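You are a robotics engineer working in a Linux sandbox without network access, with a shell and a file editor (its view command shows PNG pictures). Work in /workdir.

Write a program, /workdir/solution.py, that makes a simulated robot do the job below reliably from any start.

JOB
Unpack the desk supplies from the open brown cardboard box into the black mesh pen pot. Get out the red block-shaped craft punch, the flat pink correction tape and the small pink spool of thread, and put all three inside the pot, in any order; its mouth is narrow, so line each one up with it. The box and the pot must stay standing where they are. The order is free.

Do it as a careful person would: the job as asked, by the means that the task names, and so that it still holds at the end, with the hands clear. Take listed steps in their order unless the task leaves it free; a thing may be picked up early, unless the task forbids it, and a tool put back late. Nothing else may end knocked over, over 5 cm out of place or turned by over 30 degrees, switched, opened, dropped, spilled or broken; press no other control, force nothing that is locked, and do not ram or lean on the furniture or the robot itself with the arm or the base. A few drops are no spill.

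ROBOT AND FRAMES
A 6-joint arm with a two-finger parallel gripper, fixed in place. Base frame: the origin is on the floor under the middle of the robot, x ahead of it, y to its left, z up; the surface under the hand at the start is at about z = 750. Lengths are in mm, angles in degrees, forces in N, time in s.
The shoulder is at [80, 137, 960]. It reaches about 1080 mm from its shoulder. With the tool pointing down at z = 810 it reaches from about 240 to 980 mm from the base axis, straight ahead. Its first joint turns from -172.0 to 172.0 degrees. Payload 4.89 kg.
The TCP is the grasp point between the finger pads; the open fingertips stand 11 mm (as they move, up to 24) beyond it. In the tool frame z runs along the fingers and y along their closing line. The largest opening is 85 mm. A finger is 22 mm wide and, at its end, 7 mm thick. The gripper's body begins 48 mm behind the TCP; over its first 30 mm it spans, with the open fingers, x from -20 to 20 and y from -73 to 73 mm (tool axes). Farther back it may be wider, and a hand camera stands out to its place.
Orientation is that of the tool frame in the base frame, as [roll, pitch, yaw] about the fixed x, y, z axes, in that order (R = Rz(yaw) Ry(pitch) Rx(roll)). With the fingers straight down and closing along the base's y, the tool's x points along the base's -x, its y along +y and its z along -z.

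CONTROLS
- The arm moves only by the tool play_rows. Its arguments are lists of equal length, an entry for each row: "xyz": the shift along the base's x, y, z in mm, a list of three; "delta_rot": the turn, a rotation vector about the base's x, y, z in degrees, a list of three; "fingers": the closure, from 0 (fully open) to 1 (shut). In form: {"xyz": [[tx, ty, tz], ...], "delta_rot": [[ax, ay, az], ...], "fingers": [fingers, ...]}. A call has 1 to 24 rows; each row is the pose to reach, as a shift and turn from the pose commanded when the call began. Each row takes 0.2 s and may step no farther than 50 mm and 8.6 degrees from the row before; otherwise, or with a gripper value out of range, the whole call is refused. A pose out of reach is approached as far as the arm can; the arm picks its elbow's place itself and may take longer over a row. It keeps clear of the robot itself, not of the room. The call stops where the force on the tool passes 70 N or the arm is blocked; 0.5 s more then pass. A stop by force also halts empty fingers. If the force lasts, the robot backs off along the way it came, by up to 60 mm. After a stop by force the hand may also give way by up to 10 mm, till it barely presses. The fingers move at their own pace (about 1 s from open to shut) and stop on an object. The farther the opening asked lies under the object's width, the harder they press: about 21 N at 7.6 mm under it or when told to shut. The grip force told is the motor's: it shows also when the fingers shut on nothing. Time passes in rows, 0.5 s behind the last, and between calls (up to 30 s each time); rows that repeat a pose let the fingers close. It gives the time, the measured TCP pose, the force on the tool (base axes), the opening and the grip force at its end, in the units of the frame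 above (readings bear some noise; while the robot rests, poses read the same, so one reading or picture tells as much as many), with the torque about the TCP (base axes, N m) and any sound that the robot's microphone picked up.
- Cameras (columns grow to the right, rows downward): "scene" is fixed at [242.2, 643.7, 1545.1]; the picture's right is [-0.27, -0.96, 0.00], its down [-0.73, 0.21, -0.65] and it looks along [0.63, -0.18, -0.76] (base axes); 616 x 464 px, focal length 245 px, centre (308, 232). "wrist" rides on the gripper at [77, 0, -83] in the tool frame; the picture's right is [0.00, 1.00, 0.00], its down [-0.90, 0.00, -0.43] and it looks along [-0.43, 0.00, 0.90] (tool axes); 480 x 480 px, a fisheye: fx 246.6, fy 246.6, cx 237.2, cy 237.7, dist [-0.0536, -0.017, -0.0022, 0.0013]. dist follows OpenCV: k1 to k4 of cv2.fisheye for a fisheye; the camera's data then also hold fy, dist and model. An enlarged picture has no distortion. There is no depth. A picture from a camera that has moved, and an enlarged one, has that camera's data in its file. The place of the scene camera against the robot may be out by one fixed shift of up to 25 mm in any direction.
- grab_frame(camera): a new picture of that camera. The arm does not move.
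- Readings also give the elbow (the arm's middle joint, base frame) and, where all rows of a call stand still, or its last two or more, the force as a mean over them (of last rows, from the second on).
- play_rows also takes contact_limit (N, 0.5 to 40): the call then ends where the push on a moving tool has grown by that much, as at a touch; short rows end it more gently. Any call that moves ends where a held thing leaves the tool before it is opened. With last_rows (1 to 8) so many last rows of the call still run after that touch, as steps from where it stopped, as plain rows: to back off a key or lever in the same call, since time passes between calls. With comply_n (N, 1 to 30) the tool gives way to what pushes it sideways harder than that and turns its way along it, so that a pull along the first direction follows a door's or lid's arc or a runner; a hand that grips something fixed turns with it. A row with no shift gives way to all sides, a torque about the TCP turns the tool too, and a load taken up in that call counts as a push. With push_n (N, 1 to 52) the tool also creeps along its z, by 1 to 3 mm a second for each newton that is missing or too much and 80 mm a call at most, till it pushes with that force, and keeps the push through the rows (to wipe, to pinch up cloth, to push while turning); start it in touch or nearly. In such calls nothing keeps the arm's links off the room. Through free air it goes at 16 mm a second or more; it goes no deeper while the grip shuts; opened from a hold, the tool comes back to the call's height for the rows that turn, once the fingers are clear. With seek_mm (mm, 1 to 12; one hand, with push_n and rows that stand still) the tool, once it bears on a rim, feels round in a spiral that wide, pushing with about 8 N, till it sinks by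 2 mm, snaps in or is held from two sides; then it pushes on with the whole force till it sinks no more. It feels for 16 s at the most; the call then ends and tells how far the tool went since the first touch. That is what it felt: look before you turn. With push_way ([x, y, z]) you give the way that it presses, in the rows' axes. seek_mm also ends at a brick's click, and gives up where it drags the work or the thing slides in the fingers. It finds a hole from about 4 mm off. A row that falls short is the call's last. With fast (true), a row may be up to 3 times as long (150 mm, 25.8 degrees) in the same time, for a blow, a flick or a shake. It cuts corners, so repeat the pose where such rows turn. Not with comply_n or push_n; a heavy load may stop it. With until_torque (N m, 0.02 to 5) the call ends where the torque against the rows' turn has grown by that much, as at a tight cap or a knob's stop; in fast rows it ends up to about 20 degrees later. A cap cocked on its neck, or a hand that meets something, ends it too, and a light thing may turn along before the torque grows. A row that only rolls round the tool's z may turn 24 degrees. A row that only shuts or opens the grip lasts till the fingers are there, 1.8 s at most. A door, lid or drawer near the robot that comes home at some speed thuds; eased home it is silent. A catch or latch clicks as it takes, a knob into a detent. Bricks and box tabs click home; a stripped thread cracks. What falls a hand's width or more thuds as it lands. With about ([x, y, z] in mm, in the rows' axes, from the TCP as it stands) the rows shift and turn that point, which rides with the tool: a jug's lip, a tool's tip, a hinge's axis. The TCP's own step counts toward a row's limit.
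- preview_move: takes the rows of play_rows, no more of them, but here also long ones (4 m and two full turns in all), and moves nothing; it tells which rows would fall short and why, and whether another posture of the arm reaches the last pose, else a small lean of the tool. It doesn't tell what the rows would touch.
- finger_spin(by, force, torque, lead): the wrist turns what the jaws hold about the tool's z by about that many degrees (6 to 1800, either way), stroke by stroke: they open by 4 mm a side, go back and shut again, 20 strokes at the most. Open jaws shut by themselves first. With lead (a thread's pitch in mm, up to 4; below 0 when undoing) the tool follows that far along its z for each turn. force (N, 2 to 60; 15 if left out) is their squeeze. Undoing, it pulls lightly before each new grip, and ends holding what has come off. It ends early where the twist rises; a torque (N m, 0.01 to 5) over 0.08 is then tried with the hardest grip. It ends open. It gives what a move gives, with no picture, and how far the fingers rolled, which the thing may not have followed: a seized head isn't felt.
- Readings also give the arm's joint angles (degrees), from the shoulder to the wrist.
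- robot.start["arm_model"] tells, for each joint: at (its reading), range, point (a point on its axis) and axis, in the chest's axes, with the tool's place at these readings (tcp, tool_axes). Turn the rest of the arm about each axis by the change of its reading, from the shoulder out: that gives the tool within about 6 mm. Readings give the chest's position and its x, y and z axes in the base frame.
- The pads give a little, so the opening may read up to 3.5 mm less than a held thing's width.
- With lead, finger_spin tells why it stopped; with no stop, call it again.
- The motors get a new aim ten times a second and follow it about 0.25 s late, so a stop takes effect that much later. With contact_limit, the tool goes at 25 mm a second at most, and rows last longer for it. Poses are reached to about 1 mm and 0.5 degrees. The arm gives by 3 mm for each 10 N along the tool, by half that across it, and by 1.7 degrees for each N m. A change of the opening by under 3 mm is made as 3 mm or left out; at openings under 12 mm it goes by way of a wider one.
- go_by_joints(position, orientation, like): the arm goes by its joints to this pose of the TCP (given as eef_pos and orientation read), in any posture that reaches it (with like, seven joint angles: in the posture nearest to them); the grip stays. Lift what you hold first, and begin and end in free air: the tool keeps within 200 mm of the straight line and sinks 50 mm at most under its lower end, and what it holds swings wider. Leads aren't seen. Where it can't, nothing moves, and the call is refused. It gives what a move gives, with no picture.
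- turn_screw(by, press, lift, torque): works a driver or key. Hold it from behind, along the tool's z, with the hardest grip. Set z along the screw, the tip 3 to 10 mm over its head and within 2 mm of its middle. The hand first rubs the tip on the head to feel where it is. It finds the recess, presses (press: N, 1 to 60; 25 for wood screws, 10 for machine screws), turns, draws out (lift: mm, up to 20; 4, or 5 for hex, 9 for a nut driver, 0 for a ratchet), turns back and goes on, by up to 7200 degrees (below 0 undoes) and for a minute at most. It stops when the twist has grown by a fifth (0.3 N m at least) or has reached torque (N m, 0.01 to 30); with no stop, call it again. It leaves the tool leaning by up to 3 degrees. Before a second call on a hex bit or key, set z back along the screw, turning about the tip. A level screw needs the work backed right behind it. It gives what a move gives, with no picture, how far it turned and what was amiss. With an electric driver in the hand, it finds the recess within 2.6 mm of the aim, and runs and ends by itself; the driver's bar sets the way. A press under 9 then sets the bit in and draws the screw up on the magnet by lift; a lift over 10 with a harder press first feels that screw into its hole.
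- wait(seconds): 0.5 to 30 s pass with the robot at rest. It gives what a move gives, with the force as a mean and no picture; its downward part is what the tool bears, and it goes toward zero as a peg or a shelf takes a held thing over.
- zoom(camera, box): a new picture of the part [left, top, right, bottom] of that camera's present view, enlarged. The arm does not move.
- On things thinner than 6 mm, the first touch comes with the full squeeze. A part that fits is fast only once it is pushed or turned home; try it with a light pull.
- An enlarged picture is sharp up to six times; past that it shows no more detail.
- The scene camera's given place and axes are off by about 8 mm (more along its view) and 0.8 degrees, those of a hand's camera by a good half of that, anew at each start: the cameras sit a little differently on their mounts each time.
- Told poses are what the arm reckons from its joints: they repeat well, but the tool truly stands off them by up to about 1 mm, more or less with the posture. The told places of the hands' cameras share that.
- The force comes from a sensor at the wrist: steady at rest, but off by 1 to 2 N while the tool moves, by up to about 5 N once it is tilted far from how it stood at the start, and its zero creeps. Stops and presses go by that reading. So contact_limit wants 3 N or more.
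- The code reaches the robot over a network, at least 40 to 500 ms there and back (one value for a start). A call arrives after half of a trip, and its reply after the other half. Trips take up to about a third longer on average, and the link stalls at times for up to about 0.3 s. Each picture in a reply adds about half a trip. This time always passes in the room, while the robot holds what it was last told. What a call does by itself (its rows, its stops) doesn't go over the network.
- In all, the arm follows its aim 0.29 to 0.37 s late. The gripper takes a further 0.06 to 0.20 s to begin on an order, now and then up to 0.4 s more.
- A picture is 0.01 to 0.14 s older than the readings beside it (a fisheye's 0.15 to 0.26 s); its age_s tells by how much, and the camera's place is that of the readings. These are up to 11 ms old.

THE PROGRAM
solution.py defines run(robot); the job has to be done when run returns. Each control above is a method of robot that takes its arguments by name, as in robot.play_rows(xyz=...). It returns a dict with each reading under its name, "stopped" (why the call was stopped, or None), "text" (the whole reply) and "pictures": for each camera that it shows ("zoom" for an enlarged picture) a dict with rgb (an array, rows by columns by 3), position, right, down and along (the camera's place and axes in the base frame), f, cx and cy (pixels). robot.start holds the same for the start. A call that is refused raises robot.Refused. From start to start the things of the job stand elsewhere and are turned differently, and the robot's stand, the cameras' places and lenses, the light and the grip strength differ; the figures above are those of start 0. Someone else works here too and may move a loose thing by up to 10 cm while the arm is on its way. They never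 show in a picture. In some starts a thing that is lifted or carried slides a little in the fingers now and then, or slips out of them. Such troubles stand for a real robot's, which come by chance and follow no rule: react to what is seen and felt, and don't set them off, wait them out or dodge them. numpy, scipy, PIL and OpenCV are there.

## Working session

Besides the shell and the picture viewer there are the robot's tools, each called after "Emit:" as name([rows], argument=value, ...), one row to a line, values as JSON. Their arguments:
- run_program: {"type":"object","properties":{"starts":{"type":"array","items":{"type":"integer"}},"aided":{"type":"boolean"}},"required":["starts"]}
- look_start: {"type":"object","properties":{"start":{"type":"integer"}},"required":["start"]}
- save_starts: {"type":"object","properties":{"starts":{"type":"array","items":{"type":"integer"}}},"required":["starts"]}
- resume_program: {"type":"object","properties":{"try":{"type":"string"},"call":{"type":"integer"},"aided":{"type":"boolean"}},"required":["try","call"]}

Start 0 reads:
t: 0.0
eef_pos: [584.0, 60.0, 1061.8]
orientation: [180.0, 0.0, 180.0]
contact_force: [0.0, 0.0, 0.0]
torque: [0.0, 0.0, 0.0]
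grip_width: 85.2
gripper_force: 0.0
joint angles: [-8.2, 3.5, 0.0, 98.3, 101.8, 90.0, -8.2]
elbow: [86.9, 3.1, 1384.1]
chest position: [-0.0, 0.1, 959.9]
chest axes: [[1.0, -0.0002, 0.0], [0.0002, 1.0, 0.0], [0.0, 0.0, 1.0]]
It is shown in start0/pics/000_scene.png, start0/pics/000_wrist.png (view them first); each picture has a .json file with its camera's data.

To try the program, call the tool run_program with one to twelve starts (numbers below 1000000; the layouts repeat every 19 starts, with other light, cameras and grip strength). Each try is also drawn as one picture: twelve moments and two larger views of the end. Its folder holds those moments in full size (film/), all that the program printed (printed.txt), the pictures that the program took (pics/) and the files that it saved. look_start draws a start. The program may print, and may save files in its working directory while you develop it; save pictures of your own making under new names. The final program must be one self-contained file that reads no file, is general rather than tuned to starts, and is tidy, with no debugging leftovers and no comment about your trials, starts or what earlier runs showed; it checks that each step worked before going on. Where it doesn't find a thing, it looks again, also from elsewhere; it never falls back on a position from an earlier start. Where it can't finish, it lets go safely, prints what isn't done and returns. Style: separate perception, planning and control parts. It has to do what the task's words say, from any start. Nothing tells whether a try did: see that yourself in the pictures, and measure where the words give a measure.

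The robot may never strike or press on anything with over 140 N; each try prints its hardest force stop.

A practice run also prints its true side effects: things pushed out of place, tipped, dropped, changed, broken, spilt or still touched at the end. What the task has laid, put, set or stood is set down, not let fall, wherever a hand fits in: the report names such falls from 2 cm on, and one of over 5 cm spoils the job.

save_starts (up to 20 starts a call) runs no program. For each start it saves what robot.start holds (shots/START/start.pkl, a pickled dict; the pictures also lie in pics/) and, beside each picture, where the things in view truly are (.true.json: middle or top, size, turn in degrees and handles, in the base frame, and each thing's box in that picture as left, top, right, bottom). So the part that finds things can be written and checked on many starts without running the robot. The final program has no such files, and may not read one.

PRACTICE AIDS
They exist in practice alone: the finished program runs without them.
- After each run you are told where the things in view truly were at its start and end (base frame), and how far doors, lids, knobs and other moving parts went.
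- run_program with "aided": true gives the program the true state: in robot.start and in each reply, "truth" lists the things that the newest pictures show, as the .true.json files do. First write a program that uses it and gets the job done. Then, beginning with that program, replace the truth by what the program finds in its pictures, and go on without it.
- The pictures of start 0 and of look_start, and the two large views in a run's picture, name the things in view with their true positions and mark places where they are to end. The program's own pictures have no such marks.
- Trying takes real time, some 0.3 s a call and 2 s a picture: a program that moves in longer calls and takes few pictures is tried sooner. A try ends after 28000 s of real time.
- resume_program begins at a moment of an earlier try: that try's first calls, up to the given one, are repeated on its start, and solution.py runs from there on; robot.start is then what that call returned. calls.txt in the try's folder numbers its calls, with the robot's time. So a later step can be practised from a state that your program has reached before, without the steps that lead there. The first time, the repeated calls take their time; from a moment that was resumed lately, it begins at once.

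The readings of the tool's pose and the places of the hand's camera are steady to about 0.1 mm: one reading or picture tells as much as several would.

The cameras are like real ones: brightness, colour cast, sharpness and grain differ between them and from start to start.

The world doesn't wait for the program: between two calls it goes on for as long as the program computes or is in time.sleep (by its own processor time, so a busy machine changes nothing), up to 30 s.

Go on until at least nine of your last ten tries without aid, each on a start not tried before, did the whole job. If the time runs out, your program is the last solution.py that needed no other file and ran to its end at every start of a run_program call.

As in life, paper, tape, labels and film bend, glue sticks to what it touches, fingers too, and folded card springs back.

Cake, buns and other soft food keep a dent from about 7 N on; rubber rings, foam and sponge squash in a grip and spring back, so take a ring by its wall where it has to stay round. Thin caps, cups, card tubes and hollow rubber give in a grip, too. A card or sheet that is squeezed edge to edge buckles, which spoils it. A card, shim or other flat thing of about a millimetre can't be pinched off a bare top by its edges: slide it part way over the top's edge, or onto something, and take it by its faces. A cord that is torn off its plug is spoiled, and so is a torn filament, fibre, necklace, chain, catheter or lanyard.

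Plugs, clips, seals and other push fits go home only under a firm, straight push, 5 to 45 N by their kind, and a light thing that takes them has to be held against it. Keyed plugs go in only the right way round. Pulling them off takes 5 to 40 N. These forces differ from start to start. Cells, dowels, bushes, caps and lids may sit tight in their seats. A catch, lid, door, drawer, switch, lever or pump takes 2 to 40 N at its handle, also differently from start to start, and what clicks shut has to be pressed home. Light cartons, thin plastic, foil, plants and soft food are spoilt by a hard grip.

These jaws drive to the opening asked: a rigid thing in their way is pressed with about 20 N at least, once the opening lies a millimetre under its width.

```bash
cd /workdir; ls -laR . | head -50; cat start0/pics/*.json; nproc; free -g; python3 -c "import cv2,numpy,scipy;print(cv2.__version__,numpy.__version__,scipy.__version__)"; pip list 2>/dev/null
```

```text
.:
total 16
drwxr-xr-x  4 agent agent 4096 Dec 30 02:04 .
drwxr-xr-x 22 root  root  4096 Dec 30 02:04 ..
drwxr-xr-x  2 agent agent 4096 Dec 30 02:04 pics
drwxr-xr-x  3 agent agent 4096 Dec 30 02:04 start0

./pics:
total 8
drwxr-xr-x 2 agent agent 4096 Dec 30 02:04 .
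drwxr-xr-x 4 agent agent 4096 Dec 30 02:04 ..

./start0:
total 12
drwxr-xr-x 3 agent agent 4096 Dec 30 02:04 .
drwxr-xr-x 4 agent agent 4096 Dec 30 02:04 ..
drwxr-xr-x 2 agent agent 4096 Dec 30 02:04 pics

./start0/pics:
total 736
drwxr-xr-x 2 agent agent   4096 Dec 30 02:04 .
drwxr-xr-x 3 agent agent   4096 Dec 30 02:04 ..
-rw-r--r-- 1 agent agent    197 Jan  1  1970 000_scene.json
-rw-r--r-- 1 agent agent 417328 Jan  1  1970 000_scene.png
-rw-r--r-- 1 agent agent    266 Jan  1  1970 000_wrist.json
-rw-r--r-- 1 agent agent 316254 Jan  1  1970 000_wrist.png
{"position": [242.2, 643.7, 1545.1], "right": [-0.2716, -0.9624, 0.0], "down": [-0.7313, 0.2064, -0.6501], "along": [0.6256, -0.1766, -0.7599], "f": 244.9, "cx": 308.0, "cy": 232.0, "age_s": 0.079}{"position": [506.7, 59.9, 1144.7], "right": [-0.0016, 1.0, 0.0003], "down": [0.9024, 0.0013, 0.431], "along": [0.431, 0.001, -0.9024], "f": 246.6, "cx": 237.2, "cy": 237.7, "fy": 246.6, "dist": [-0.0536, -0.017, -0.0022, 0.0013], "model": "fisheye", "age_s": 0.183}2
               total        used        free      shared  buff/cache   available
Mem:               3           0           3           0           0           3
Swap:              0           0           0
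4.12.0 2.3.5 1.16.1
```

View /workdir/start0/pics/000_scene.png

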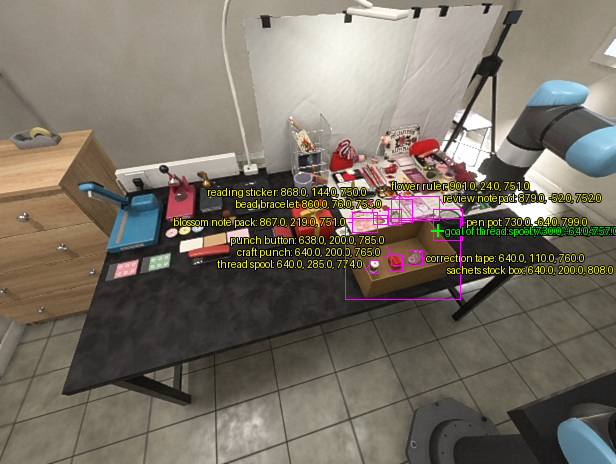

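View /workdir/start0/pics/000_wrist.png

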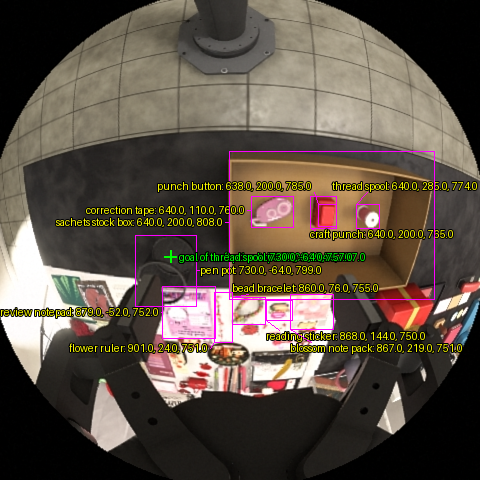

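Emit:
save_starts(starts=[0,1,2,3,4,5,6,7,8,9,10,11,12,13,14,15,16,17,18])

```text
shots/0: start.pkl, pics/000_scene.true.json, pics/000_wrist.true.json
shots/1: start.pkl, pics/000_scene.true.json, pics/000_wrist.true.json
shots/2: start.pkl, pics/000_scene.true.json, pics/000_wrist.true.json
shots/3: start.pkl, pics/000_scene.true.json, pics/000_wrist.true.json
shots/4: start.pkl, pics/000_scene.true.json, pics/000_wrist.true.json
shots/5: start.pkl, pics/000_scene.true.json, pics/000_wrist.true.json
shots/6: start.pkl, pics/000_scene.true.json, pics/000_wrist.true.json
shots/7: start.pkl, pics/000_scene.true.json, pics/000_wrist.true.json
shots/8: start.pkl, pics/000_scene.true.json, pics/000_wrist.true.json
shots/9: start.pkl, pics/000_scene.true.json, pics/000_wrist.true.json
shots/10: start.pkl, pics/000_scene.true.json, pics/000_wrist.true.json
shots/11: start.pkl, pics/000_scene.true.json, pics/000_wrist.true.json
shots/12: start.pkl, pics/000_scene.true.json, pics/000_wrist.true.json
shots/13: start.pkl, pics/000_scene.true.json, pics/000_wrist.true.json
shots/14: start.pkl, pics/000_scene.true.json, pics/000_wrist.true.json
shots/15: start.pkl, pics/000_scene.true.json, pics/000_wrist.true.json
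shots/16: start.pkl, pics/000_scene.true.json, pics/000_wrist.true.json
shots/17: start.pkl, pics/000_scene.true.json, pics/000_wrist.true.json
shots/18: start.pkl, pics/000_scene.true.json, pics/000_wrist.true.json
```

```bash
cd /workdir; ls -R shots/0; cat shots/0/pics/000_wrist.true.json; echo; cat shots/0/pics/000_scene.true.json; echo; python3 -c "
import pickle
s=pickle.load(open('shots/0/start.pkl','rb'))
for k,v in s.items():
    if k=='pictures':
        for c,p in v.items(): print(c,{a:(b if a!='rgb' else b.shape) for a,b in p.items()})
    else: print(k,v)
"
```

```text
shots/0:
pics
start.pkl

shots/0/pics:
000_scene.json
000_scene.png
000_scene.true.json
000_wrist.json
000_wrist.png
000_wrist.true.json
{"time_s": 0.0, "things": [{"name": "correction tape", "centre": [640.0, 110.0, 760.0], "size": [67.0, 45.0, 14.0], "yaw": -90.0, "tilt": 0, "foot_top_z": [753.0, 767.0], "box": [251, 196, 293, 227]}, {"name": "pen pot", "centre": [730.0, -64.0, 799.0], "size": [80.0, 80.0, 98.0], "yaw": -145.0, "tilt": 0, "foot_top_z": [750.0, 848.0], "box": [135, 235, 196, 306]}, {"name": "craft punch", "centre": [640.0, 200.0, 765.0], "size": [34.0, 50.0, 25.0], "yaw": -90.0, "tilt": 0, "foot_top_z": [753.0, 778.0], "box": [310, 196, 336, 228]}, {"name": "thread spool", "centre": [640.0, 285.0, 774.0], "size": [28.0, 28.0, 43.0], "yaw": -90.0, "tilt": 0, "foot_top_z": [753.0, 796.0], "box": [356, 204, 379, 228]}, {"name": "sachets stock box", "centre": [640.0, 200.0, 808.0], "size": [191.0, 311.0, 116.0], "yaw": 0.0, "tilt": 0, "foot_top_z": [750.0, 866.0], "box": [229, 151, 434, 299]}, {"name": "punch button", "centre": [638.0, 200.0, 785.0], "moves": "slides", "axis": [0.0, 0.0, -1.0], "now": -0.0, "shut_open": [0.0, 6.0], "box": [318, 204, 336, 226]}, {"name": "bead bracelet",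 "centre": [860.0, 76.0, 755.0], "size": [66.0, 80.0, 10.0], "yaw": -90.0, "tilt": 0, "foot_top_z": [750.0, 760.0], "box": [232, 297, 265, 324]}, {"name": "reading sticker", "centre": [868.0, 144.0, 750.0], "size": [55.0, 55.0, 0.0], "yaw": -90.0, "tilt": 0, "foot_top_z": [750.0, 750.0], "box": [266, 300, 292, 320]}, {"name": "blossom note pack", "centre": [867.0, 219.0, 751.0], "size": [91.0, 118.0, 3.0], "yaw": -90.0, "tilt": 0, "foot_top_z": [750.0, 753.0], "box": [290, 294, 333, 329]}, {"name": "review notepad", "centre": [879.0, -52.0, 752.0], "size": [105.0, 149.0, 5.0], "yaw": -89.0, "tilt": 0, "foot_top_z": [750.0, 755.0], "box": [162, 286, 215, 338]}, {"name": "flower ruler", "centre": [901.0, 24.0, 751.0], "size": [30.0, 170.0, 2.0], "yaw": -89.0, "tilt": 0, "foot_top_z": [750.0, 751.0], "box": [214, 292, 232, 342]}]}
{"time_s": 0.0, "things": [{"name": "correction tape", "centre": [640.0, 110.0, 760.0], "size": [67.0, 45.0, 14.0], "yaw": -90.0, "tilt": 0, "foot_top_z": [753.0, 767.0], "box": [407, 250, 422, 265]}, {"name": "pen pot", "centre": [730.0, -64.0, 799.0], "size": [80.0, 80.0, 98.0], "yaw": -145.0, "tilt": 0, "foot_top_z": [750.0, 848.0], "box": [433, 209, 462, 240]}, {"name": "craft punch", "centre": [640.0, 200.0, 765.0], "size": [34.0, 50.0, 25.0], "yaw": -90.0, "tilt": 0, "foot_top_z": [753.0, 778.0], "box": [387, 255, 402, 271]}, {"name": "thread spool", "centre": [640.0, 285.0, 774.0], "size": [28.0, 28.0, 43.0], "yaw": -90.0, "tilt": 0, "foot_top_z": [753.0, 796.0], "box": [369, 260, 379, 273]}, {"name": "sachets stock box", "centre": [640.0, 200.0, 808.0], "size": [191.0, 311.0, 116.0], "yaw": 0.0, "tilt": 0, "foot_top_z": [750.0, 866.0], "box": [345, 218, 460, 299]}, {"name": "punch button", "centre": [638.0, 200.0, 785.0], "moves": "slides",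 "axis": [0.0, 0.0, -1.0], "now": -0.0, "shut_open": [0.0, 6.0], "box": [391, 255, 401, 265]}, {"name": "bead bracelet", "centre": [860.0, 76.0, 755.0], "size": [66.0, 80.0, 10.0], "yaw": -90.0, "tilt": 0, "foot_top_z": [750.0, 760.0], "box": [388, 209, 401, 225]}, {"name": "reading sticker", "centre": [868.0, 144.0, 750.0], "size": [55.0, 55.0, 0.0], "yaw": -90.0, "tilt": 0, "foot_top_z": [750.0, 750.0], "box": [373, 215, 387, 224]}, {"name": "blossom note pack", "centre": [867.0, 219.0, 751.0], "size": [91.0, 118.0, 3.0], "yaw": -90.0, "tilt": 0, "foot_top_z": [750.0, 753.0], "box": [352, 212, 377, 232]}, {"name": "review notepad", "centre": [879.0, -52.0, 752.0], "size": [105.0, 149.0, 5.0], "yaw": -89.0, "tilt": 0, "foot_top_z": [750.0, 755.0], "box": [399, 196, 439, 220]}, {"name": "flower ruler", "centre": [901.0, 24.0, 751.0], "size": [30.0, 170.0, 2.0], "yaw": -89.0, "tilt": 0, "foot_top_z": [750.0, 751.0], "box": [391, 199, 412, 222]}]}
stopped None
text t: 0.0
eef_pos: [584.0, 60.0, 1061.8]
orientation: [180.0, 0.0, 180.0]
contact_force: [0.0, 0.0, 0.0]
torque: [0.0, 0.0, 0.0]
grip_width: 85.2
gripper_force: 0.0
joint angles: [-8.2, 3.5, 0.0, 98.3, 101.8, 90.0, -8.2]
elbow: [86.9, 3.1, 1384.1]
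chest position: [-0.0, 0.1, 959.9]
chest axes: [[1.0, -0.0002, 0.0], [0.0002, 1.0, 0.0], [0.0, 0.0, 1.0]]
t 0.0
eef_pos [584.0, 60.0, 1061.8]
orientation [180.0, 0.0, 180.0]
contact_force [0.0, 0.0, 0.0]
torque [0.0, 0.0, 0.0]
grip_width 85.2
gripper_force 0.0
joint angles [-8.2, 3.5, 0.0, 98.3, 101.8, 90.0, -8.2]
elbow [86.9, 3.1, 1384.1]
chest position [-0.0, 0.1, 959.9]
chest axes [[1.0, -0.0002, 0.0], [0.0002, 1.0, 0.0], [0.0, 0.0, 1.0]]
scene {'position': array([ 242.2,  643.7, 1545.1]), 'right': array([-0.2716, -0.9624,  0.    ]), 'down': array([-0.7313,  0.2064, -0.6501]), 'along': array([ 0.6256, -0.1766, -0.7599]), 'f': 244.9, 'cx': 308.0, 'cy': 232.0, 'age_s': 0.079, 'rgb': (464, 616, 3)}
wrist {'position': array([ 506.7,   59.9, 1144.7]), 'right': array([-1.6e-03,  1.0e+00,  3.0e-04]), 'down': array([0.9024, 0.0013, 0.431 ]), 'along': array([ 0.431 ,  0.001 , -0.9024]), 'f': 246.6, 'cx': 237.2, 'cy': 237.7, 'fy': 246.6, 'dist': array([-0.0536, -0.017 , -0.0022,  0.0013]), 'model': 'fisheye', 'age_s': 0.183, 'rgb': (480, 480, 3)}
arm_model {'at': [-8.19, 3.54, 0.0, 98.3, 101.84, 90.02, -8.18], 'range': [[-170.0, 170.0], [-95.0, 112.0], [0.0, 0.0], [2.0, 164.0], [-66.0, 273.0], [-170.0, 170.0], [-175.0, 175.0]], 'point': [[60.0, 0.0, 0.0], [79.7, 136.6, 0.0], [79.7, 136.6, 0.0], [87.0, 3.2, 424.2], [466.7, -51.5, 343.8], [484.8, 74.2, 343.8], [583.8, 60.0, 243.8]], 'axis': [[0.0, 0.0, 1.0], [0.1425, 0.9898, 0.0], [0.0, 0.0, 0.0], [0.1425, 0.9898, 0.0], [-0.1425, -0.9898, 0.0], [-0.9898, 0.1425, -0.0001], [0.0, -0.0003, -1.0]], 'slides': [False, False, False, False, False, False, False], 'tcp': [583.8, 59.9, 101.7], 'tool_axes': [[-1.0, 0.0002, 0.0], [0.0002, 1.0, -0.0003], [0.0, -0.0003, -1.0]]}
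```

```bash
cd /workdir; python3 -c "
import pickle,json
for i in range(19):
    s=pickle.load(open(f'shots/{i}/start.pkl','rb'))
    th={}
    for c in ('scene','wrist'):
        for t in json.load(open(f'shots/{i}/pics/000_{c}.true.json'))['things']: th.setdefault(t['name'],t)
    print(i,s['eef_pos'],s['orientation'],s['chest position'],s['pictures']['scene']['position'],s['pictures']['scene']['f'],s['pictures']['wrist']['f'],s['pictures']['wrist']['rgb'].shape)
    for n in ['sachets stock box','pen pot','correction tape','craft punch','thread spool']:
        t=th.get(n)
        print('    ',n,t and (t['centre'],t['size'],t['yaw'],t['tilt']))
    print('     ',[n for n in th if n not in ['sachets stock box','pen pot','correction tape','craft punch','thread spool']])
"
python3 -c "
from PIL import Image
for c,(w,h) in (('wrist',(480,480)),('scene',(616,464))):
  for k in range(0,19,12 if c=='wrist' else 9):
    n=12 if c=='wrist' else 9
    cols=4 if c=='wrist' else 3
    M=Image.new('RGB',(w*cols,h*3))
    for j in range(n):
        if k+j<19: M.paste(Image.open(f'shots/{k+j}/pics/000_{c}.png'),((j%cols)*w,(j//cols)*h))
    M.save(f'/tmp/m_{c}_{k}.png')
"
```

```text
0 [584.0, 60.0, 1061.8] [180.0, 0.0, 180.0] [-0.0, 0.1, 959.9] [ 242.2  643.7 1545.1] 244.9 246.6 (480, 480, 3)
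     sachets stock box ([640.0, 200.0, 808.0], [191.0, 311.0, 116.0], 0.0, 0)
     pen pot ([730.0, -64.0, 799.0], [80.0, 80.0, 98.0], -145.0, 0)
     correction tape ([640.0, 110.0, 760.0], [67.0, 45.0, 14.0], -90.0, 0)
     craft punch ([640.0, 200.0, 765.0], [34.0, 50.0, 25.0], -90.0, 0)
     thread spool ([640.0, 285.0, 774.0], [28.0, 28.0, 43.0], -90.0, 0)
      ['punch button', 'bead bracelet', 'reading sticker', 'blossom note pack', 'review notepad', 'flower ruler']
1 [503.8, 304.6, 1086.6] [-180.0, 0.1, -180.0] [-0.1, -0.0, 959.8] [ 412.2 -482.8 1543.5] 290.6 246.6 (480, 480, 3)
     sachets stock box ([640.0, 200.0, 808.0], [191.0, 311.0, 116.0], 0.0, 0)
     pen pot ([660.0, -354.0, 799.0], [80.0, 80.0, 98.0], -150.0, 0)
     correction tape ([640.0, 110.0, 760.0], [67.0, 45.0, 14.0], -90.0, 0)
     craft punch ([640.0, 200.0, 765.0], [34.0, 50.0, 25.0], -90.0, 0)
     thread spool ([640.0, 285.0, 774.0], [28.0, 28.0, 43.0], -90.0, 0)
      ['punch button']
2 [580.4, -3.3, 1167.8] [-180.0, 0.0, -180.0] [-0.1, 0.0, 960.2] [ 417.1 -479.  1549.1] 302.3 246.6 (480, 480, 3)
     sachets stock box ([640.0, 200.0, 808.0], [191.0, 311.0, 116.0], 0.0, 0)
     pen pot ([661.0, -82.0, 799.0], [80.0, 80.0, 98.0], 42.0, 0)
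     correction tape ([640.0, 110.0, 760.0], [67.0, 45.0, 14.0], -90.0, 0)
     craft punch ([640.0, 200.0, 765.0], [34.0, 50.0, 25.0], -90.0, 0)
     thread spool ([640.0, 285.0, 774.0], [28.0, 28.0, 43.0], -90.0, 0)
      ['punch button']
3 [536.4, 200.0, 1106.3] [180.0, 0.0, -179.9] [-0.1, -0.0, 960.1] [ 244.7  489.8 1548.6] 254.2 246.6 (480, 480, 3)
     sachets stock box ([690.0, 150.0, 808.0], [191.0, 311.0, 116.0], 0.0, 0)
     pen pot ([594.0, -244.0, 799.0], [80.0, 80.0, 98.0], 92.0, 0)
     correction tape ([690.0, 60.0, 760.0], [67.0, 45.0, 14.0], -90.0, 0)
     craft punch ([690.0, 150.0, 765.0], [34.0, 50.0, 25.0], -90.0, 0)
     thread spool ([690.0, 235.0, 774.0], [28.0, 28.0, 43.0], -90.0, 0)
      ['punch button']
4 [553.4, 98.9, 1068.9] [-180.0, 0.0, 179.9] [0.0, -0.1, 959.9] [ 410.2 -481.8 1543.3] 303.9 246.6 (480, 480, 3)
     sachets stock box ([590.0, 200.0, 808.0], [191.0, 311.0, 116.0], 0.0, 0)
     pen pot ([492.0, -283.0, 799.0], [80.0, 80.0, 98.0], 87.0, 0)
     correction tape ([590.0, 110.0, 760.0], [67.0, 45.0, 14.0], -90.0, 0)
     craft punch ([590.0, 200.0, 765.0], [34.0, 50.0, 25.0], -90.0, 0)
     thread spool ([590.0, 285.0, 774.0], [28.0, 28.0, 43.0], -90.0, 0)
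      ['punch button', 'bead bracelet', 'reading sticker', 'blossom note pack', 'flower ruler', 'review notepad']
5 [523.5, 242.6, 1064.1] [180.0, 0.0, 180.0] [0.1, -0.3, 960.0] [ 420.8 -483.1 1388.7] 300.2 246.6 (480, 480, 3)
     sachets stock box ([640.0, 150.0, 808.0], [191.0, 311.0, 116.0], 0.0, 0)
     pen pot ([739.0, -152.0, 799.0], [80.0, 80.0, 98.0], -131.0, 0)
     correction tape ([640.0, 60.0, 760.0], [67.0, 45.0, 14.0], -90.0, 0)
     craft punch ([640.0, 150.0, 765.0], [34.0, 50.0, 25.0], -90.0, 0)
     thread spool ([640.0, 235.0, 774.0], [28.0, 28.0, 43.0], -90.0, 0)
      ['punch button']
6 [521.6, -205.6, 1135.9] [-180.0, 0.0, -180.0] [-0.1, 0.0, 960.0] [ 225.1  621.1 1552.2] 235.2 246.6 (480, 480, 3)
     sachets stock box None
     pen pot ([626.0, -298.0, 799.0], [80.0, 80.0, 98.0], -20.0, 0)
     correction tape ([690.0, 160.0, 760.0], [67.0, 45.0, 14.0], -90.0, 0)
     craft punch ([690.0, 250.0, 765.0], [34.0, 50.0, 25.0], -90.0, 0)
     thread spool ([690.0, 335.0, 774.0], [28.0, 28.0, 43.0], -90.0, 0)
      []
7 [560.2, -16.9, 1145.8] [180.0, 0.0, 180.0] [-0.1, -0.1, 960.1] [ 395.   475.4 1387. ] 275.3 246.6 (480, 480, 3)
     sachets stock box ([690.0, 200.0, 808.0], [191.0, 311.0, 116.0], 0.0, 0)
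     pen pot ([785.0, -135.0, 799.0], [80.0, 80.0, 98.0], 137.0, 0)
     correction tape ([690.0, 110.0, 760.0], [67.0, 45.0, 14.0], -90.0, 0)
     craft punch ([690.0, 200.0, 765.0], [34.0, 50.0, 25.0], -90.0, 0)
     thread spool ([690.0, 285.0, 774.0], [28.0, 28.0, 43.0], -90.0, 0)
      ['punch button']
8 [503.7, -225.1, 1065.5] [-179.9, 0.0, 180.0] [0.1, -0.1, 960.1] [ 231.   631.9 1543.6] 235.9 246.6 (480, 480, 3)
     sachets stock box None
     pen pot ([704.0, -109.0, 799.0], [80.0, 80.0, 98.0], -161.0, 0)
     correction tape ([640.0, 160.0, 760.0], [67.0, 45.0, 14.0], -90.0, 0)
     craft punch ([640.0, 250.0, 765.0], [34.0, 50.0, 25.0], -90.0, 0)
     thread spool ([640.0, 335.0, 774.0], [28.0, 28.0, 43.0], -90.0, 0)
      []
9 [557.2, -80.7, 1163.2] [-180.0, 0.0, -180.0] [-0.1, -0.0, 959.9] [ 214.4  624.1 1548.5] 236.9 246.6 (480, 480, 3)
     sachets stock box None
     pen pot ([675.0, -79.0, 799.0], [80.0, 80.0, 98.0], 140.0, 0)
     correction tape ([590.0, 160.0, 760.0], [67.0, 45.0, 14.0], -90.0, 0)
     craft punch ([590.0, 250.0, 765.0], [34.0, 50.0, 25.0], -90.0, 0)
     thread spool ([590.0, 335.0, 774.0], [28.0, 28.0, 43.0], -90.0, 0)
      []
10 [313.0, 315.8, 1120.8] [180.0, 0.0, 179.9] [0.0, -0.0, 960.0] [ 396.  -488.  1538.8] 206.4 246.6 (480, 480, 3)
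     sachets stock box ([590.0, 200.0, 808.0], [191.0, 311.0, 116.0], 0.0, 0)
     pen pot ([662.0, -361.0, 799.0], [80.0, 80.0, 98.0], -123.0, 0)
     correction tape None
     craft punch ([590.0, 200.0, 765.0], [34.0, 50.0, 25.0], -90.0, 0)
     thread spool ([590.0, 285.0, 774.0], [28.0, 28.0, 43.0], -90.0, 0)
      ['punch button']
11 [506.1, -190.7, 1075.1] [180.0, 0.0, 179.9] [-0.1, -0.1, 960.1] [ 241.4  491.2 1545. ] 261.2 246.6 (480, 480, 3)
     sachets stock box None
     pen pot ([676.0, -315.0, 799.0], [80.0, 80.0, 98.0], 16.0, 0)
     correction tape ([640.0, 110.0, 760.0], [67.0, 45.0, 14.0], -90.0, 0)
     craft punch ([640.0, 200.0, 765.0], [34.0, 50.0, 25.0], -90.0, 0)
     thread spool ([640.0, 285.0, 774.0], [28.0, 28.0, 43.0], -90.0, 0)
      []
12 [383.7, 385.4, 1132.8] [-180.0, 0.1, 180.0] [-0.0, -0.1, 960.1] [ 398.8  621.3 1551.2] 237.5 246.6 (480, 480, 3)
     sachets stock box None
     pen pot ([602.0, -70.0, 799.0], [80.0, 80.0, 98.0], 82.0, 0)
     correction tape ([690.0, 160.0, 760.0], [67.0, 45.0, 14.0], -90.0, 0)
     craft punch ([690.0, 250.0, 765.0], [34.0, 50.0, 25.0], -90.0, 0)
     thread spool ([690.0, 335.0, 774.0], [28.0, 28.0, 43.0], -90.0, 0)
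      []
13 [546.0, -126.2, 1100.4] [-180.0, 0.1, 179.9] [0.0, -0.1, 960.1] [ 406.1  474.6 1388.1] 274.2 246.6 (480, 480, 3)
     sachets stock box None
     pen pot ([744.0, -127.0, 799.0], [80.0, 80.0, 98.0], -70.0, 0)
     correction tape ([690.0, 110.0, 760.0], [67.0, 45.0, 14.0], -90.0, 0)
     craft punch ([690.0, 200.0, 765.0], [34.0, 50.0, 25.0], -90.0, 0)
     thread spool ([690.0, 285.0, 774.0], [28.0, 28.0, 43.0], -90.0, 0)
      []
14 [521.1, 248.6, 1168.3] [-180.0, 0.1, -179.9] [0.2, -0.1, 960.0] [ 227.8  484.9 1540.9] 291.2 246.6 (480, 480, 3)
     sachets stock box ([690.0, 150.0, 808.0], [191.0, 311.0, 116.0], 0.0, 0)
     pen pot ([781.0, -329.0, 799.0], [80.0, 80.0, 98.0], 117.0, 0)
     correction tape ([690.0, 60.0, 760.0], [67.0, 45.0, 14.0], -90.0, 0)
     craft punch ([690.0, 150.0, 765.0], [34.0, 50.0, 25.0], -90.0, 0)
     thread spool ([690.0, 235.0, 774.0], [28.0, 28.0, 43.0], -90.0, 0)
      ['punch button']
15 [351.0, 451.6, 1094.0] [180.0, 0.1, 180.0] [0.0, -0.0, 960.0] [ 396.  -620.  1393.5] 270.3 246.6 (480, 480, 3)
     sachets stock box None
     pen pot ([700.0, -115.0, 799.0], [80.0, 80.0, 98.0], 133.0, 0)
     correction tape ([640.0, 60.0, 760.0], [67.0, 45.0, 14.0], -90.0, 0)
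     craft punch ([640.0, 150.0, 765.0], [34.0, 50.0, 25.0], -90.0, 0)
     thread spool ([640.0, 235.0, 774.0], [28.0, 28.0, 43.0], -90.0, 0)
      []
16 [385.0, 479.0, 1093.1] [-180.0, 0.0, -180.0] [0.2, 0.1, 959.9] [ 412.7 -478.3 1546.9] 296.8 246.6 (480, 480, 3)
     sachets stock box None
     pen pot ([615.0, -186.0, 799.0], [80.0, 80.0, 98.0], -16.0, 0)
     correction tape ([690.0, 110.0, 760.0], [67.0, 45.0, 14.0], -90.0, 0)
     craft punch ([690.0, 200.0, 765.0], [34.0, 50.0, 25.0], -90.0, 0)
     thread spool ([690.0, 285.0, 774.0], [28.0, 28.0, 43.0], -90.0, 0)
      []
17 [448.4, -298.3, 1119.4] [180.0, -0.1, 179.7] [0.0, -0.1, 959.9] [ 239.5  485.  1546.5] 278.2 246.6 (480, 480, 3)
     sachets stock box None
     pen pot ([696.0, -220.0, 799.0], [80.0, 80.0, 98.0], 64.0, 0)
     correction tape ([690.0, 110.0, 760.0], [67.0, 45.0, 14.0], -90.0, 0)
     craft punch ([690.0, 200.0, 765.0], [34.0, 50.0, 25.0], -90.0, 0)
     thread spool ([690.0, 285.0, 774.0], [28.0, 28.0, 43.0], -90.0, 0)
      []
18 [321.3, 291.6, 1147.8] [-180.0, 0.0, 180.0] [0.1, -0.1, 960.0] [ 413.7  480.8 1385.5] 257.1 246.6 (480, 480, 3)
     sachets stock box None
     pen pot ([699.0, -342.0, 799.0], [80.0, 80.0, 98.0], 170.0, 0)
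     correction tape ([640.0, 110.0, 760.0], [67.0, 45.0, 14.0], -90.0, 0)
     craft punch ([640.0, 200.0, 765.0], [34.0, 50.0, 25.0], -90.0, 0)
     thread spool ([640.0, 285.0, 774.0], [28.0, 28.0, 43.0], -90.0, 0)
      []
```

View /tmp/m_wrist_0.png

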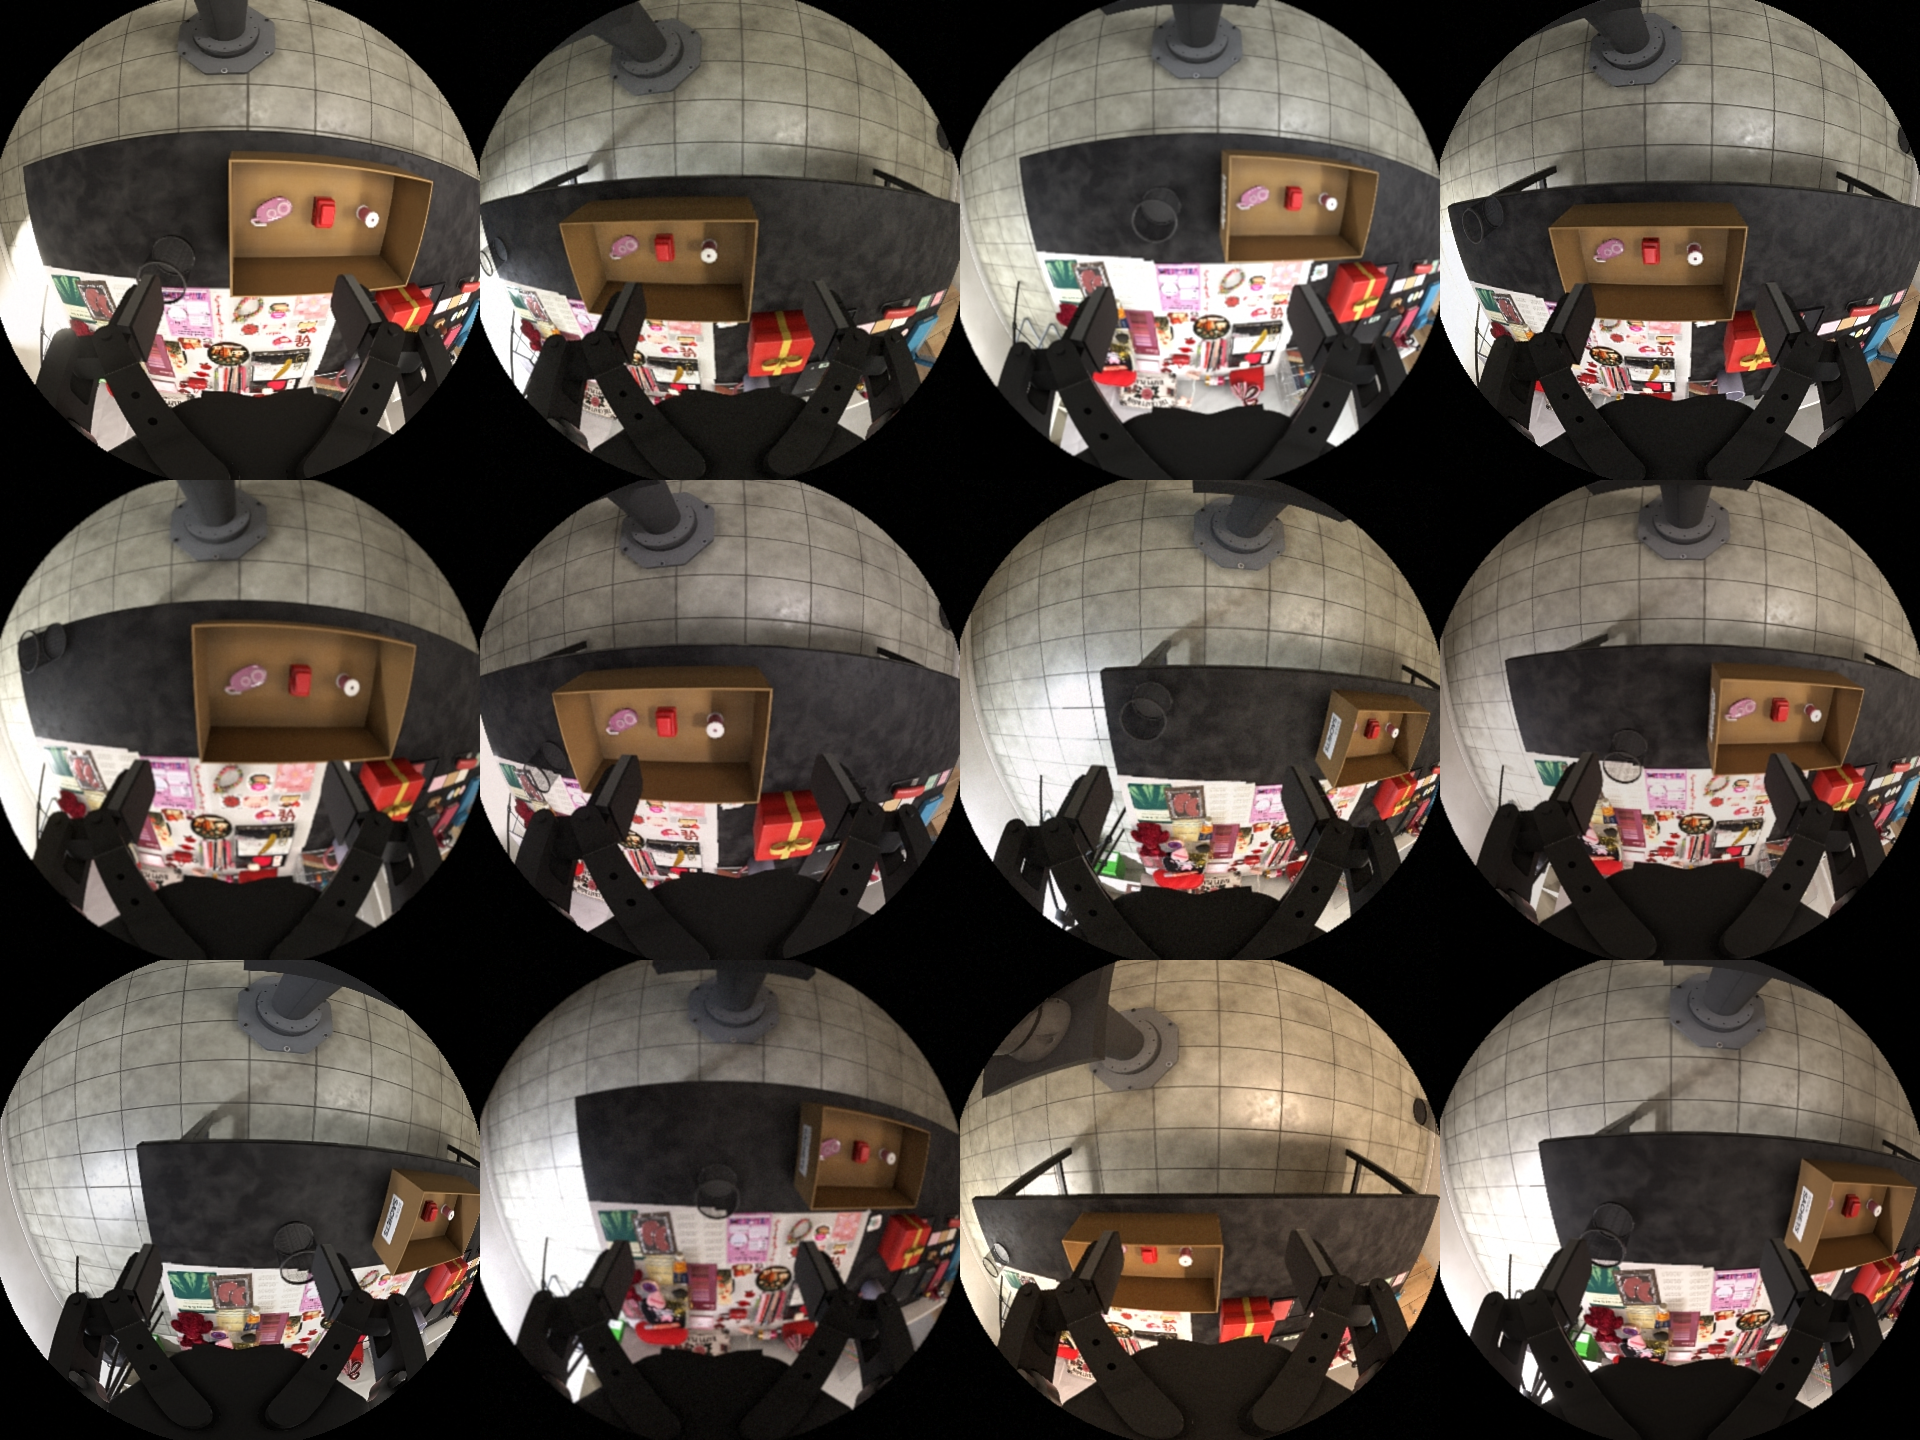

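View /tmp/m_scene_0.png

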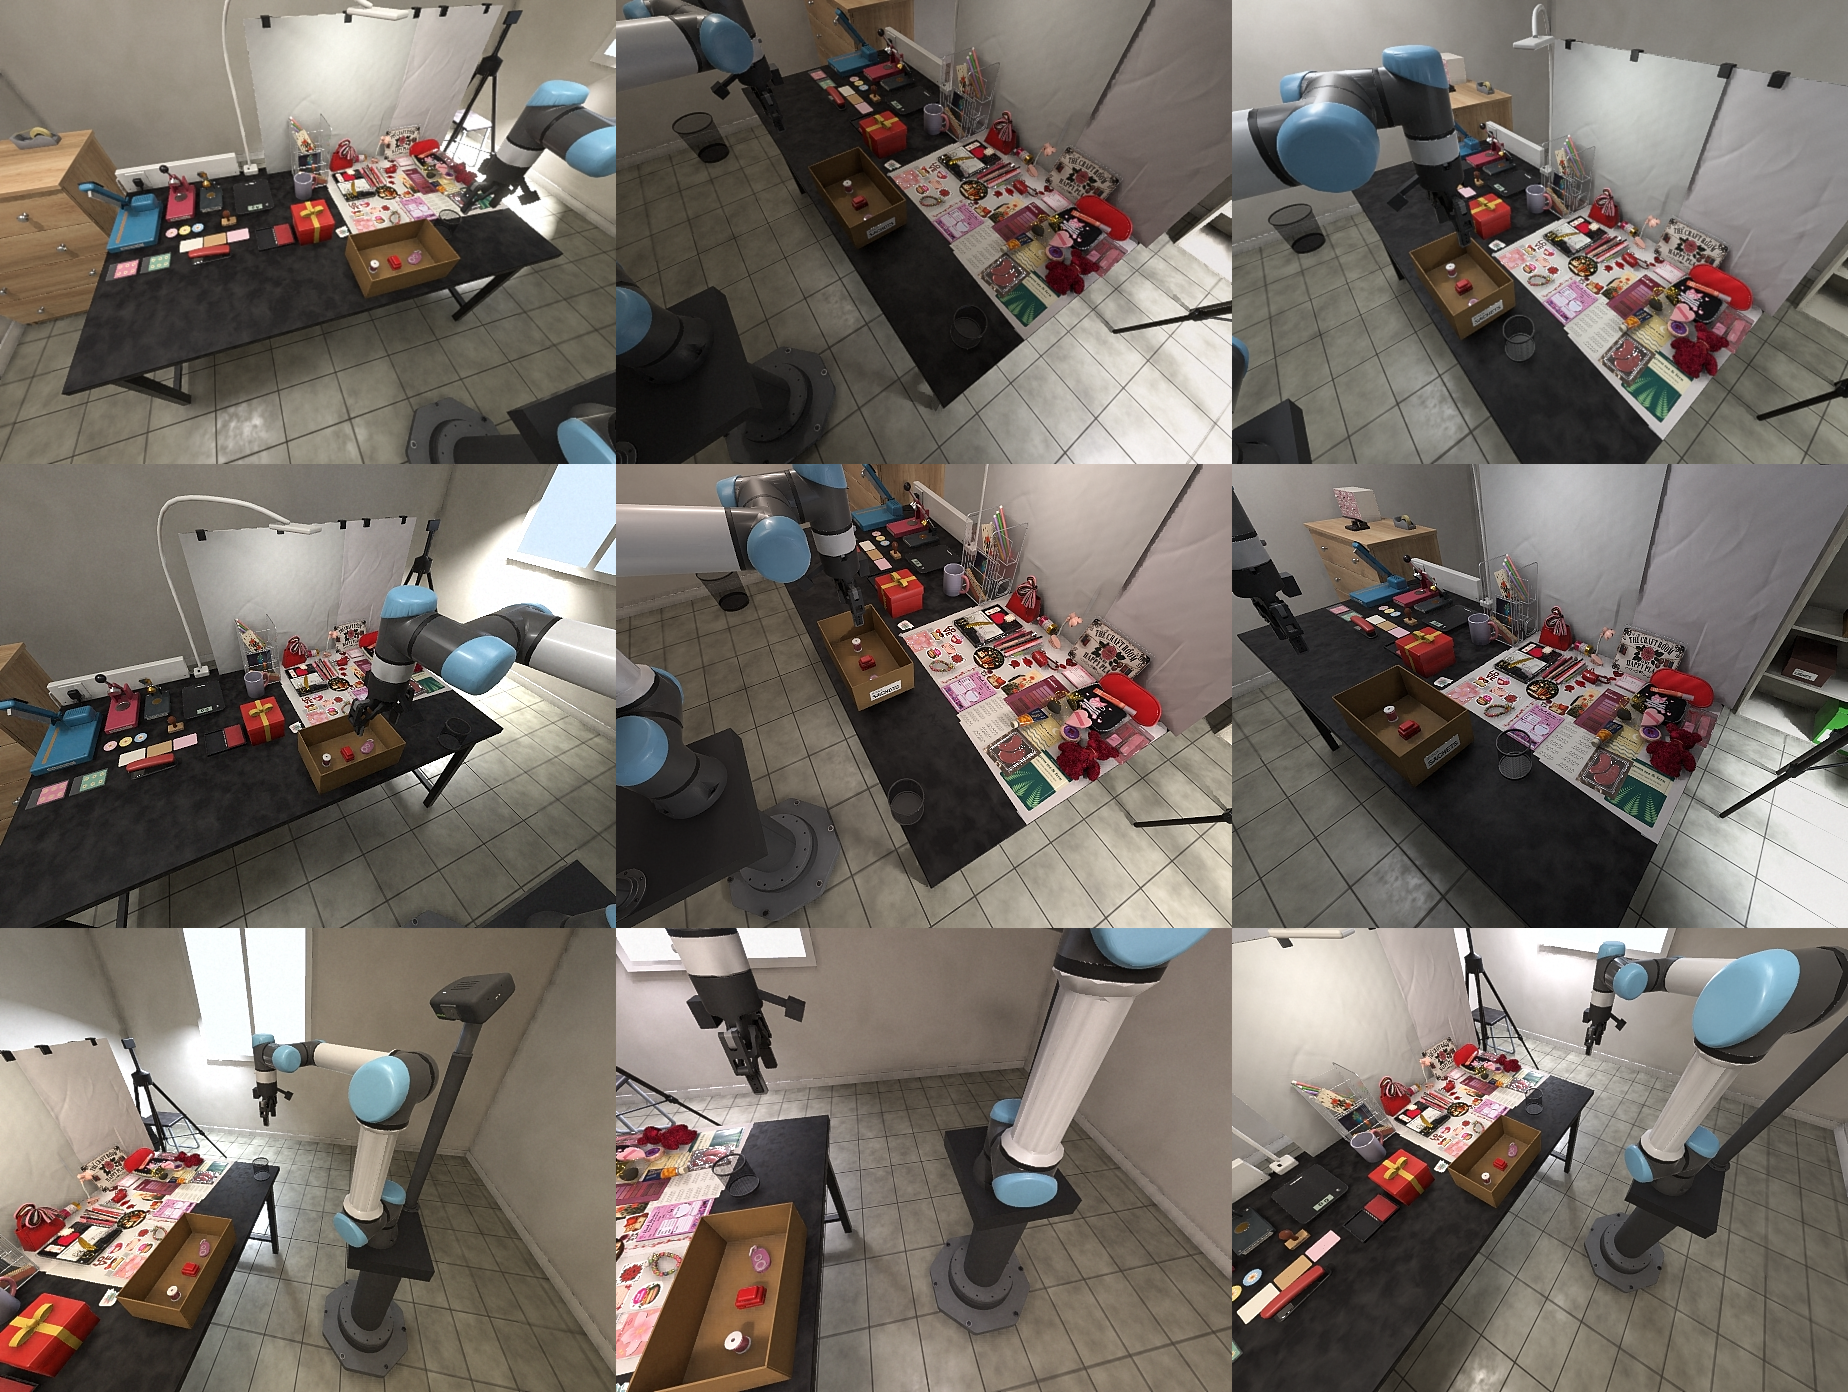

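```bash
mkdir -p /workdir/dev && cd /workdir && cat > dev/lib.py <<'EOF'
import numpy as np, cv2, pickle, json
from scipy.spatial.transform import Rotation as Rot

def rot_of(r):
    return Rot.from_euler('xyz', r['orientation'], degrees=True)

def down(cam_dir_deg, tilt=0.0):
    """tool pointing down, its x (camera side) toward cam_dir_deg; tilt>0 turns the fingers toward the camera side"""
    return Rot.from_euler('z', cam_dir_deg, degrees=True) * Rot.from_euler('x', 180, degrees=True) * Rot.from_euler('y', tilt, degrees=True)

class Arm:
    def __init__(s, robot):
        s.r = robot; s.last = robot.start
        s.p = np.array(robot.start['eef_pos'], float); s.R = rot_of(robot.start); s.f = 0.0
    def move(s, p=None, R=None, f=None, step=40, astep=8, hold=0, **kw):
        p = s.p if p is None else np.array(p, float); R = s.R if R is None else R
        if f is not None: s.f = f
        d = p - s.p; rv = (R * s.R.inv()).as_rotvec(degrees=True)
        n = max(1, int(np.ceil(max(np.linalg.norm(d)/step, np.linalg.norm(rv)/astep))))
        while n > 0:
            k = min(n, 24 - hold)
            d = p - s.p; rv = (R * s.R.inv()).as_rotvec(degrees=True)
            ts = [(i+1)/n for i in range(k)]; ts += [ts[-1]]*hold
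            out = s.r.play_rows(xyz=[(d*t).tolist() for t in ts], delta_rot=[(rv*t).tolist() for t in ts], fingers=[s.f]*len(ts), **kw)
            s.last = out
            if out['stopped']:
                print('STOP', out['text']); s.p = np.array(out['eef_pos'], float); s.R = rot_of(out); return out
            s.p = s.p + d*ts[-1]; s.R = Rot.from_rotvec(rv*ts[-1], degrees=True)*s.R
            n -= k
        return out

def project(cam, P):
    P = np.atleast_2d(P) - cam['position']
    x, y, z = P@cam['right'], P@cam['down'], P@cam['along']
    if cam.get('model') == 'fisheye':
        r = np.hypot(x, y); th = np.arctan2(r, z); k = cam['dist']
        td = th*(1+k[0]*th**2+k[1]*th**4+k[2]*th**6+k[3]*th**8)
        s = td/np.maximum(r, 1e-9)
        return np.stack([cam['cx']+cam['f']*x*s, cam['cy']+cam['fy']*y*s], -1)
    return np.stack([cam['cx']+cam['f']*x/z, cam['cy']+cam['f']*y/z], -1)

def truth(r):
    return {t['name']: t for t in r['truth']} if isinstance(r['truth'], list) else r['truth']
EOF
cat > dev/e1.py <<'EOF'
def zoom_at(robot, cam, name, P, half):
    u = project(cam, P)[0]
    z = robot.zoom(camera=name, box=[int(u[0]-half), int(u[1]-half), int(u[0]+half), int(u[1]+half)])
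    return z

def run(robot):
    a = Arm(robot)
    print(type(robot.start['truth']), str(robot.start['truth'])[:300])
    T = {'tape':[640,110,760],'punch':[640,200,770],'spool':[640,285,775],'pot':[661,-82,820]}
    out = a.move([640,200,900], down(180))
    print(out['text'], out.keys(), out['pictures'].keys())
    g = robot.grab_frame(camera='wrist'); print(g['text'], g.keys())
    cam = g['pictures']['wrist']
    for n in ('tape','punch','spool'):
        z = zoom_at(robot, cam, 'wrist', T[n], 55)
        print(z['text'], {k:(v if k!='rgb' else v.shape) for k,v in z['pictures']['zoom'].items()})
    a.move([600,150,900], down(90))
    cam = robot.grab_frame(camera='wrist')['pictures']['wrist']
    for n in ('tape','punch','spool'):
        z = zoom_at(robot, cam, 'wrist', T[n], 55)
    a.move([661,-82,900], down(180))
    cam = robot.grab_frame(camera='wrist')['pictures']['wrist']
    zoom_at(robot, cam, 'wrist', T['pot'], 100)
    sc = robot.start['pictures']['scene']
    zoom_at(robot, sc, 'scene', T['pot'], 45)
    # hand in front of the scene camera
    C = sc['position']
    for yaw, f in ((180,0),(180,0.6),(120,0.6),(210,0.6),(210,0)):
        a.move([600,-230,1130], down(yaw), f=f, hold=3)
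        zoom_at(robot, sc, 'scene', a.p+[0,0,60], 70)
        print(a.last['grip_width'], a.last['eef_pos'], a.last['orientation'])
EOF
cat dev/lib.py dev/e1.py > solution.py
```

```text
(no output)
```

Emit:
run_program(starts=[2], aided=true)

```text
start 2: the program ran to its end; ended at 24 s after 24 calls; force stops 0; side effects: none; picture: runs/002_start2/film.png
truly, at the start (base frame, mm): correction tape middle [640.0, 110.0, 760.0], turned -90.0 degrees; pen pot middle [661.0, -82.0, 799.0], turned 42.0 degrees; craft punch middle [640.0, 200.0, 765.0], turned -90.0 degrees; thread spool middle [640.0, 285.0, 774.0], turned -90.0 degrees; sachets stock box middle [640.0, 200.0, 808.0], turned 0.0 degrees; punch button middle [638.0, 200.0, 785.0], slid to -0.0 (shut 0.0, open 6.0)
truly, at the end (base frame, mm): correction tape middle [640.0, 110.0, 760.0], turned -90.0 degrees; pen pot middle [661.0, -82.0, 799.0], turned 42.0 degrees; craft punch middle [640.0, 200.0, 765.0], turned -90.0 degrees; thread spool middle [640.0, 285.0, 774.0], turned -90.0 degrees
truly, parts that move: punch button slides from 0 (shut) to 6 (open) mm: -0 at the start, -0 to -0 on the way, -0 at the end
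<class 'list'> [{'name': 'correction tape', 'centre': [640.0, 110.0, 760.0], 'size': [67.0, 45.0, 14.0], 'yaw': -90.0, 'tilt': 0, 'foot_top_z': [753.0, 767.0]}, {'name': 'pen pot', 'centre': [661.0, -82.0, 799.0], 'size': [80.0, 80.0, 98.0], 'yaw': 42.0, 'tilt': 0, 'foot_top_z': [750.0, 848.0]}, {'name': 'craft pu
t: 2.5
eef_pos: [640.2, 200.5, 899.4]
orientation: [-179.9, -0.2, -180.0]
contact_force: [0.1, -0.4, -0.1]
torque: [0.08, 0.0, 0.02]
grip_width: 85.3
gripper_force: 0.1
joint angles: [6.5, 23.3, 0.0, 98.9, 122.0, 90.1, 6.5]
elbow: [225.9, 26.1, 1350.0]
joints allow a turn about the tool's z of: [160.0, -180.0]
chest position: [-0.1, 0.1, 960.2]
chest axes: [[1.0, 0.0001, 0.0], [-0.0001, 1.0, -0.0001], [0.0, 0.0001, 1.0]] dict_keys(['stopped', 'text', 't', 'eef_pos', 'orientation', 'contact_force', 'torque', 'grip_width', 'gripper_force', 'joint angles', 'elbow', "joints allow a turn about the tool's z of", 'chest position', 'chest axes', 'truth', 'pictures']) dict_keys([])
taken dict_keys(['stopped', 'text', 'taken', 'truth', 'pictures'])
3.33 times; it has an f, cx and cy of its own {'position': array([563.3, 200.6, 982.6]), 'right': array([ 8.e-04,  1.e+00, -1.e-03]), 'down': array([ 9.035e-01, -3.000e-04,  4.287e-01]), 'along': array([ 0.4287, -0.0013, -0.9035]), 'f': 821.2, 'cx': 598.7, 'cy': 353.0, 'age_s': 0.232, 'rgb': (480, 480, 3)}
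4.10 times; it has an f, cx and cy of its own {'position': array([563.3, 200.5, 982.6]), 'right': array([ 8.e-04,  1.e+00, -6.e-04]), 'down': array([ 9.034e-01, -5.000e-04,  4.289e-01]), 'along': array([ 4.289e-01, -9.000e-04, -9.034e-01]), 'f': 1011.7, 'cx': 245.4, 'cy': 346.0, 'age_s': 0.218, 'rgb': (480, 480, 3)}
3.39 times; it has an f, cx and cy of its own {'position': array([563.3, 200.4, 982.6]), 'right': array([ 9.e-04,  1.e+00, -4.e-04]), 'down': array([ 9.033e-01, -7.000e-04,  4.291e-01]), 'along': array([ 4.291e-01, -7.000e-04, -9.033e-01]), 'f': 835.2, 'cx': -115.7, 'cy': 328.4, 'age_s': 0.218, 'rgb': (480, 480, 3)}
85.3 [599.4, -229.5, 1129.9] [180.0, 0.2, -179.9]
34.5 [599.5, -229.5, 1129.9] [180.0, 0.2, -179.9]
34.5 [600.2, -229.8, 1130.4] [-179.9, 0.0, 120.0]
34.5 [600.3, -229.8, 1130.4] [179.9, 0.1, -150.3]
85.3 [600.3, -229.8, 1130.5] [179.9, 0.1, -150.3]
```

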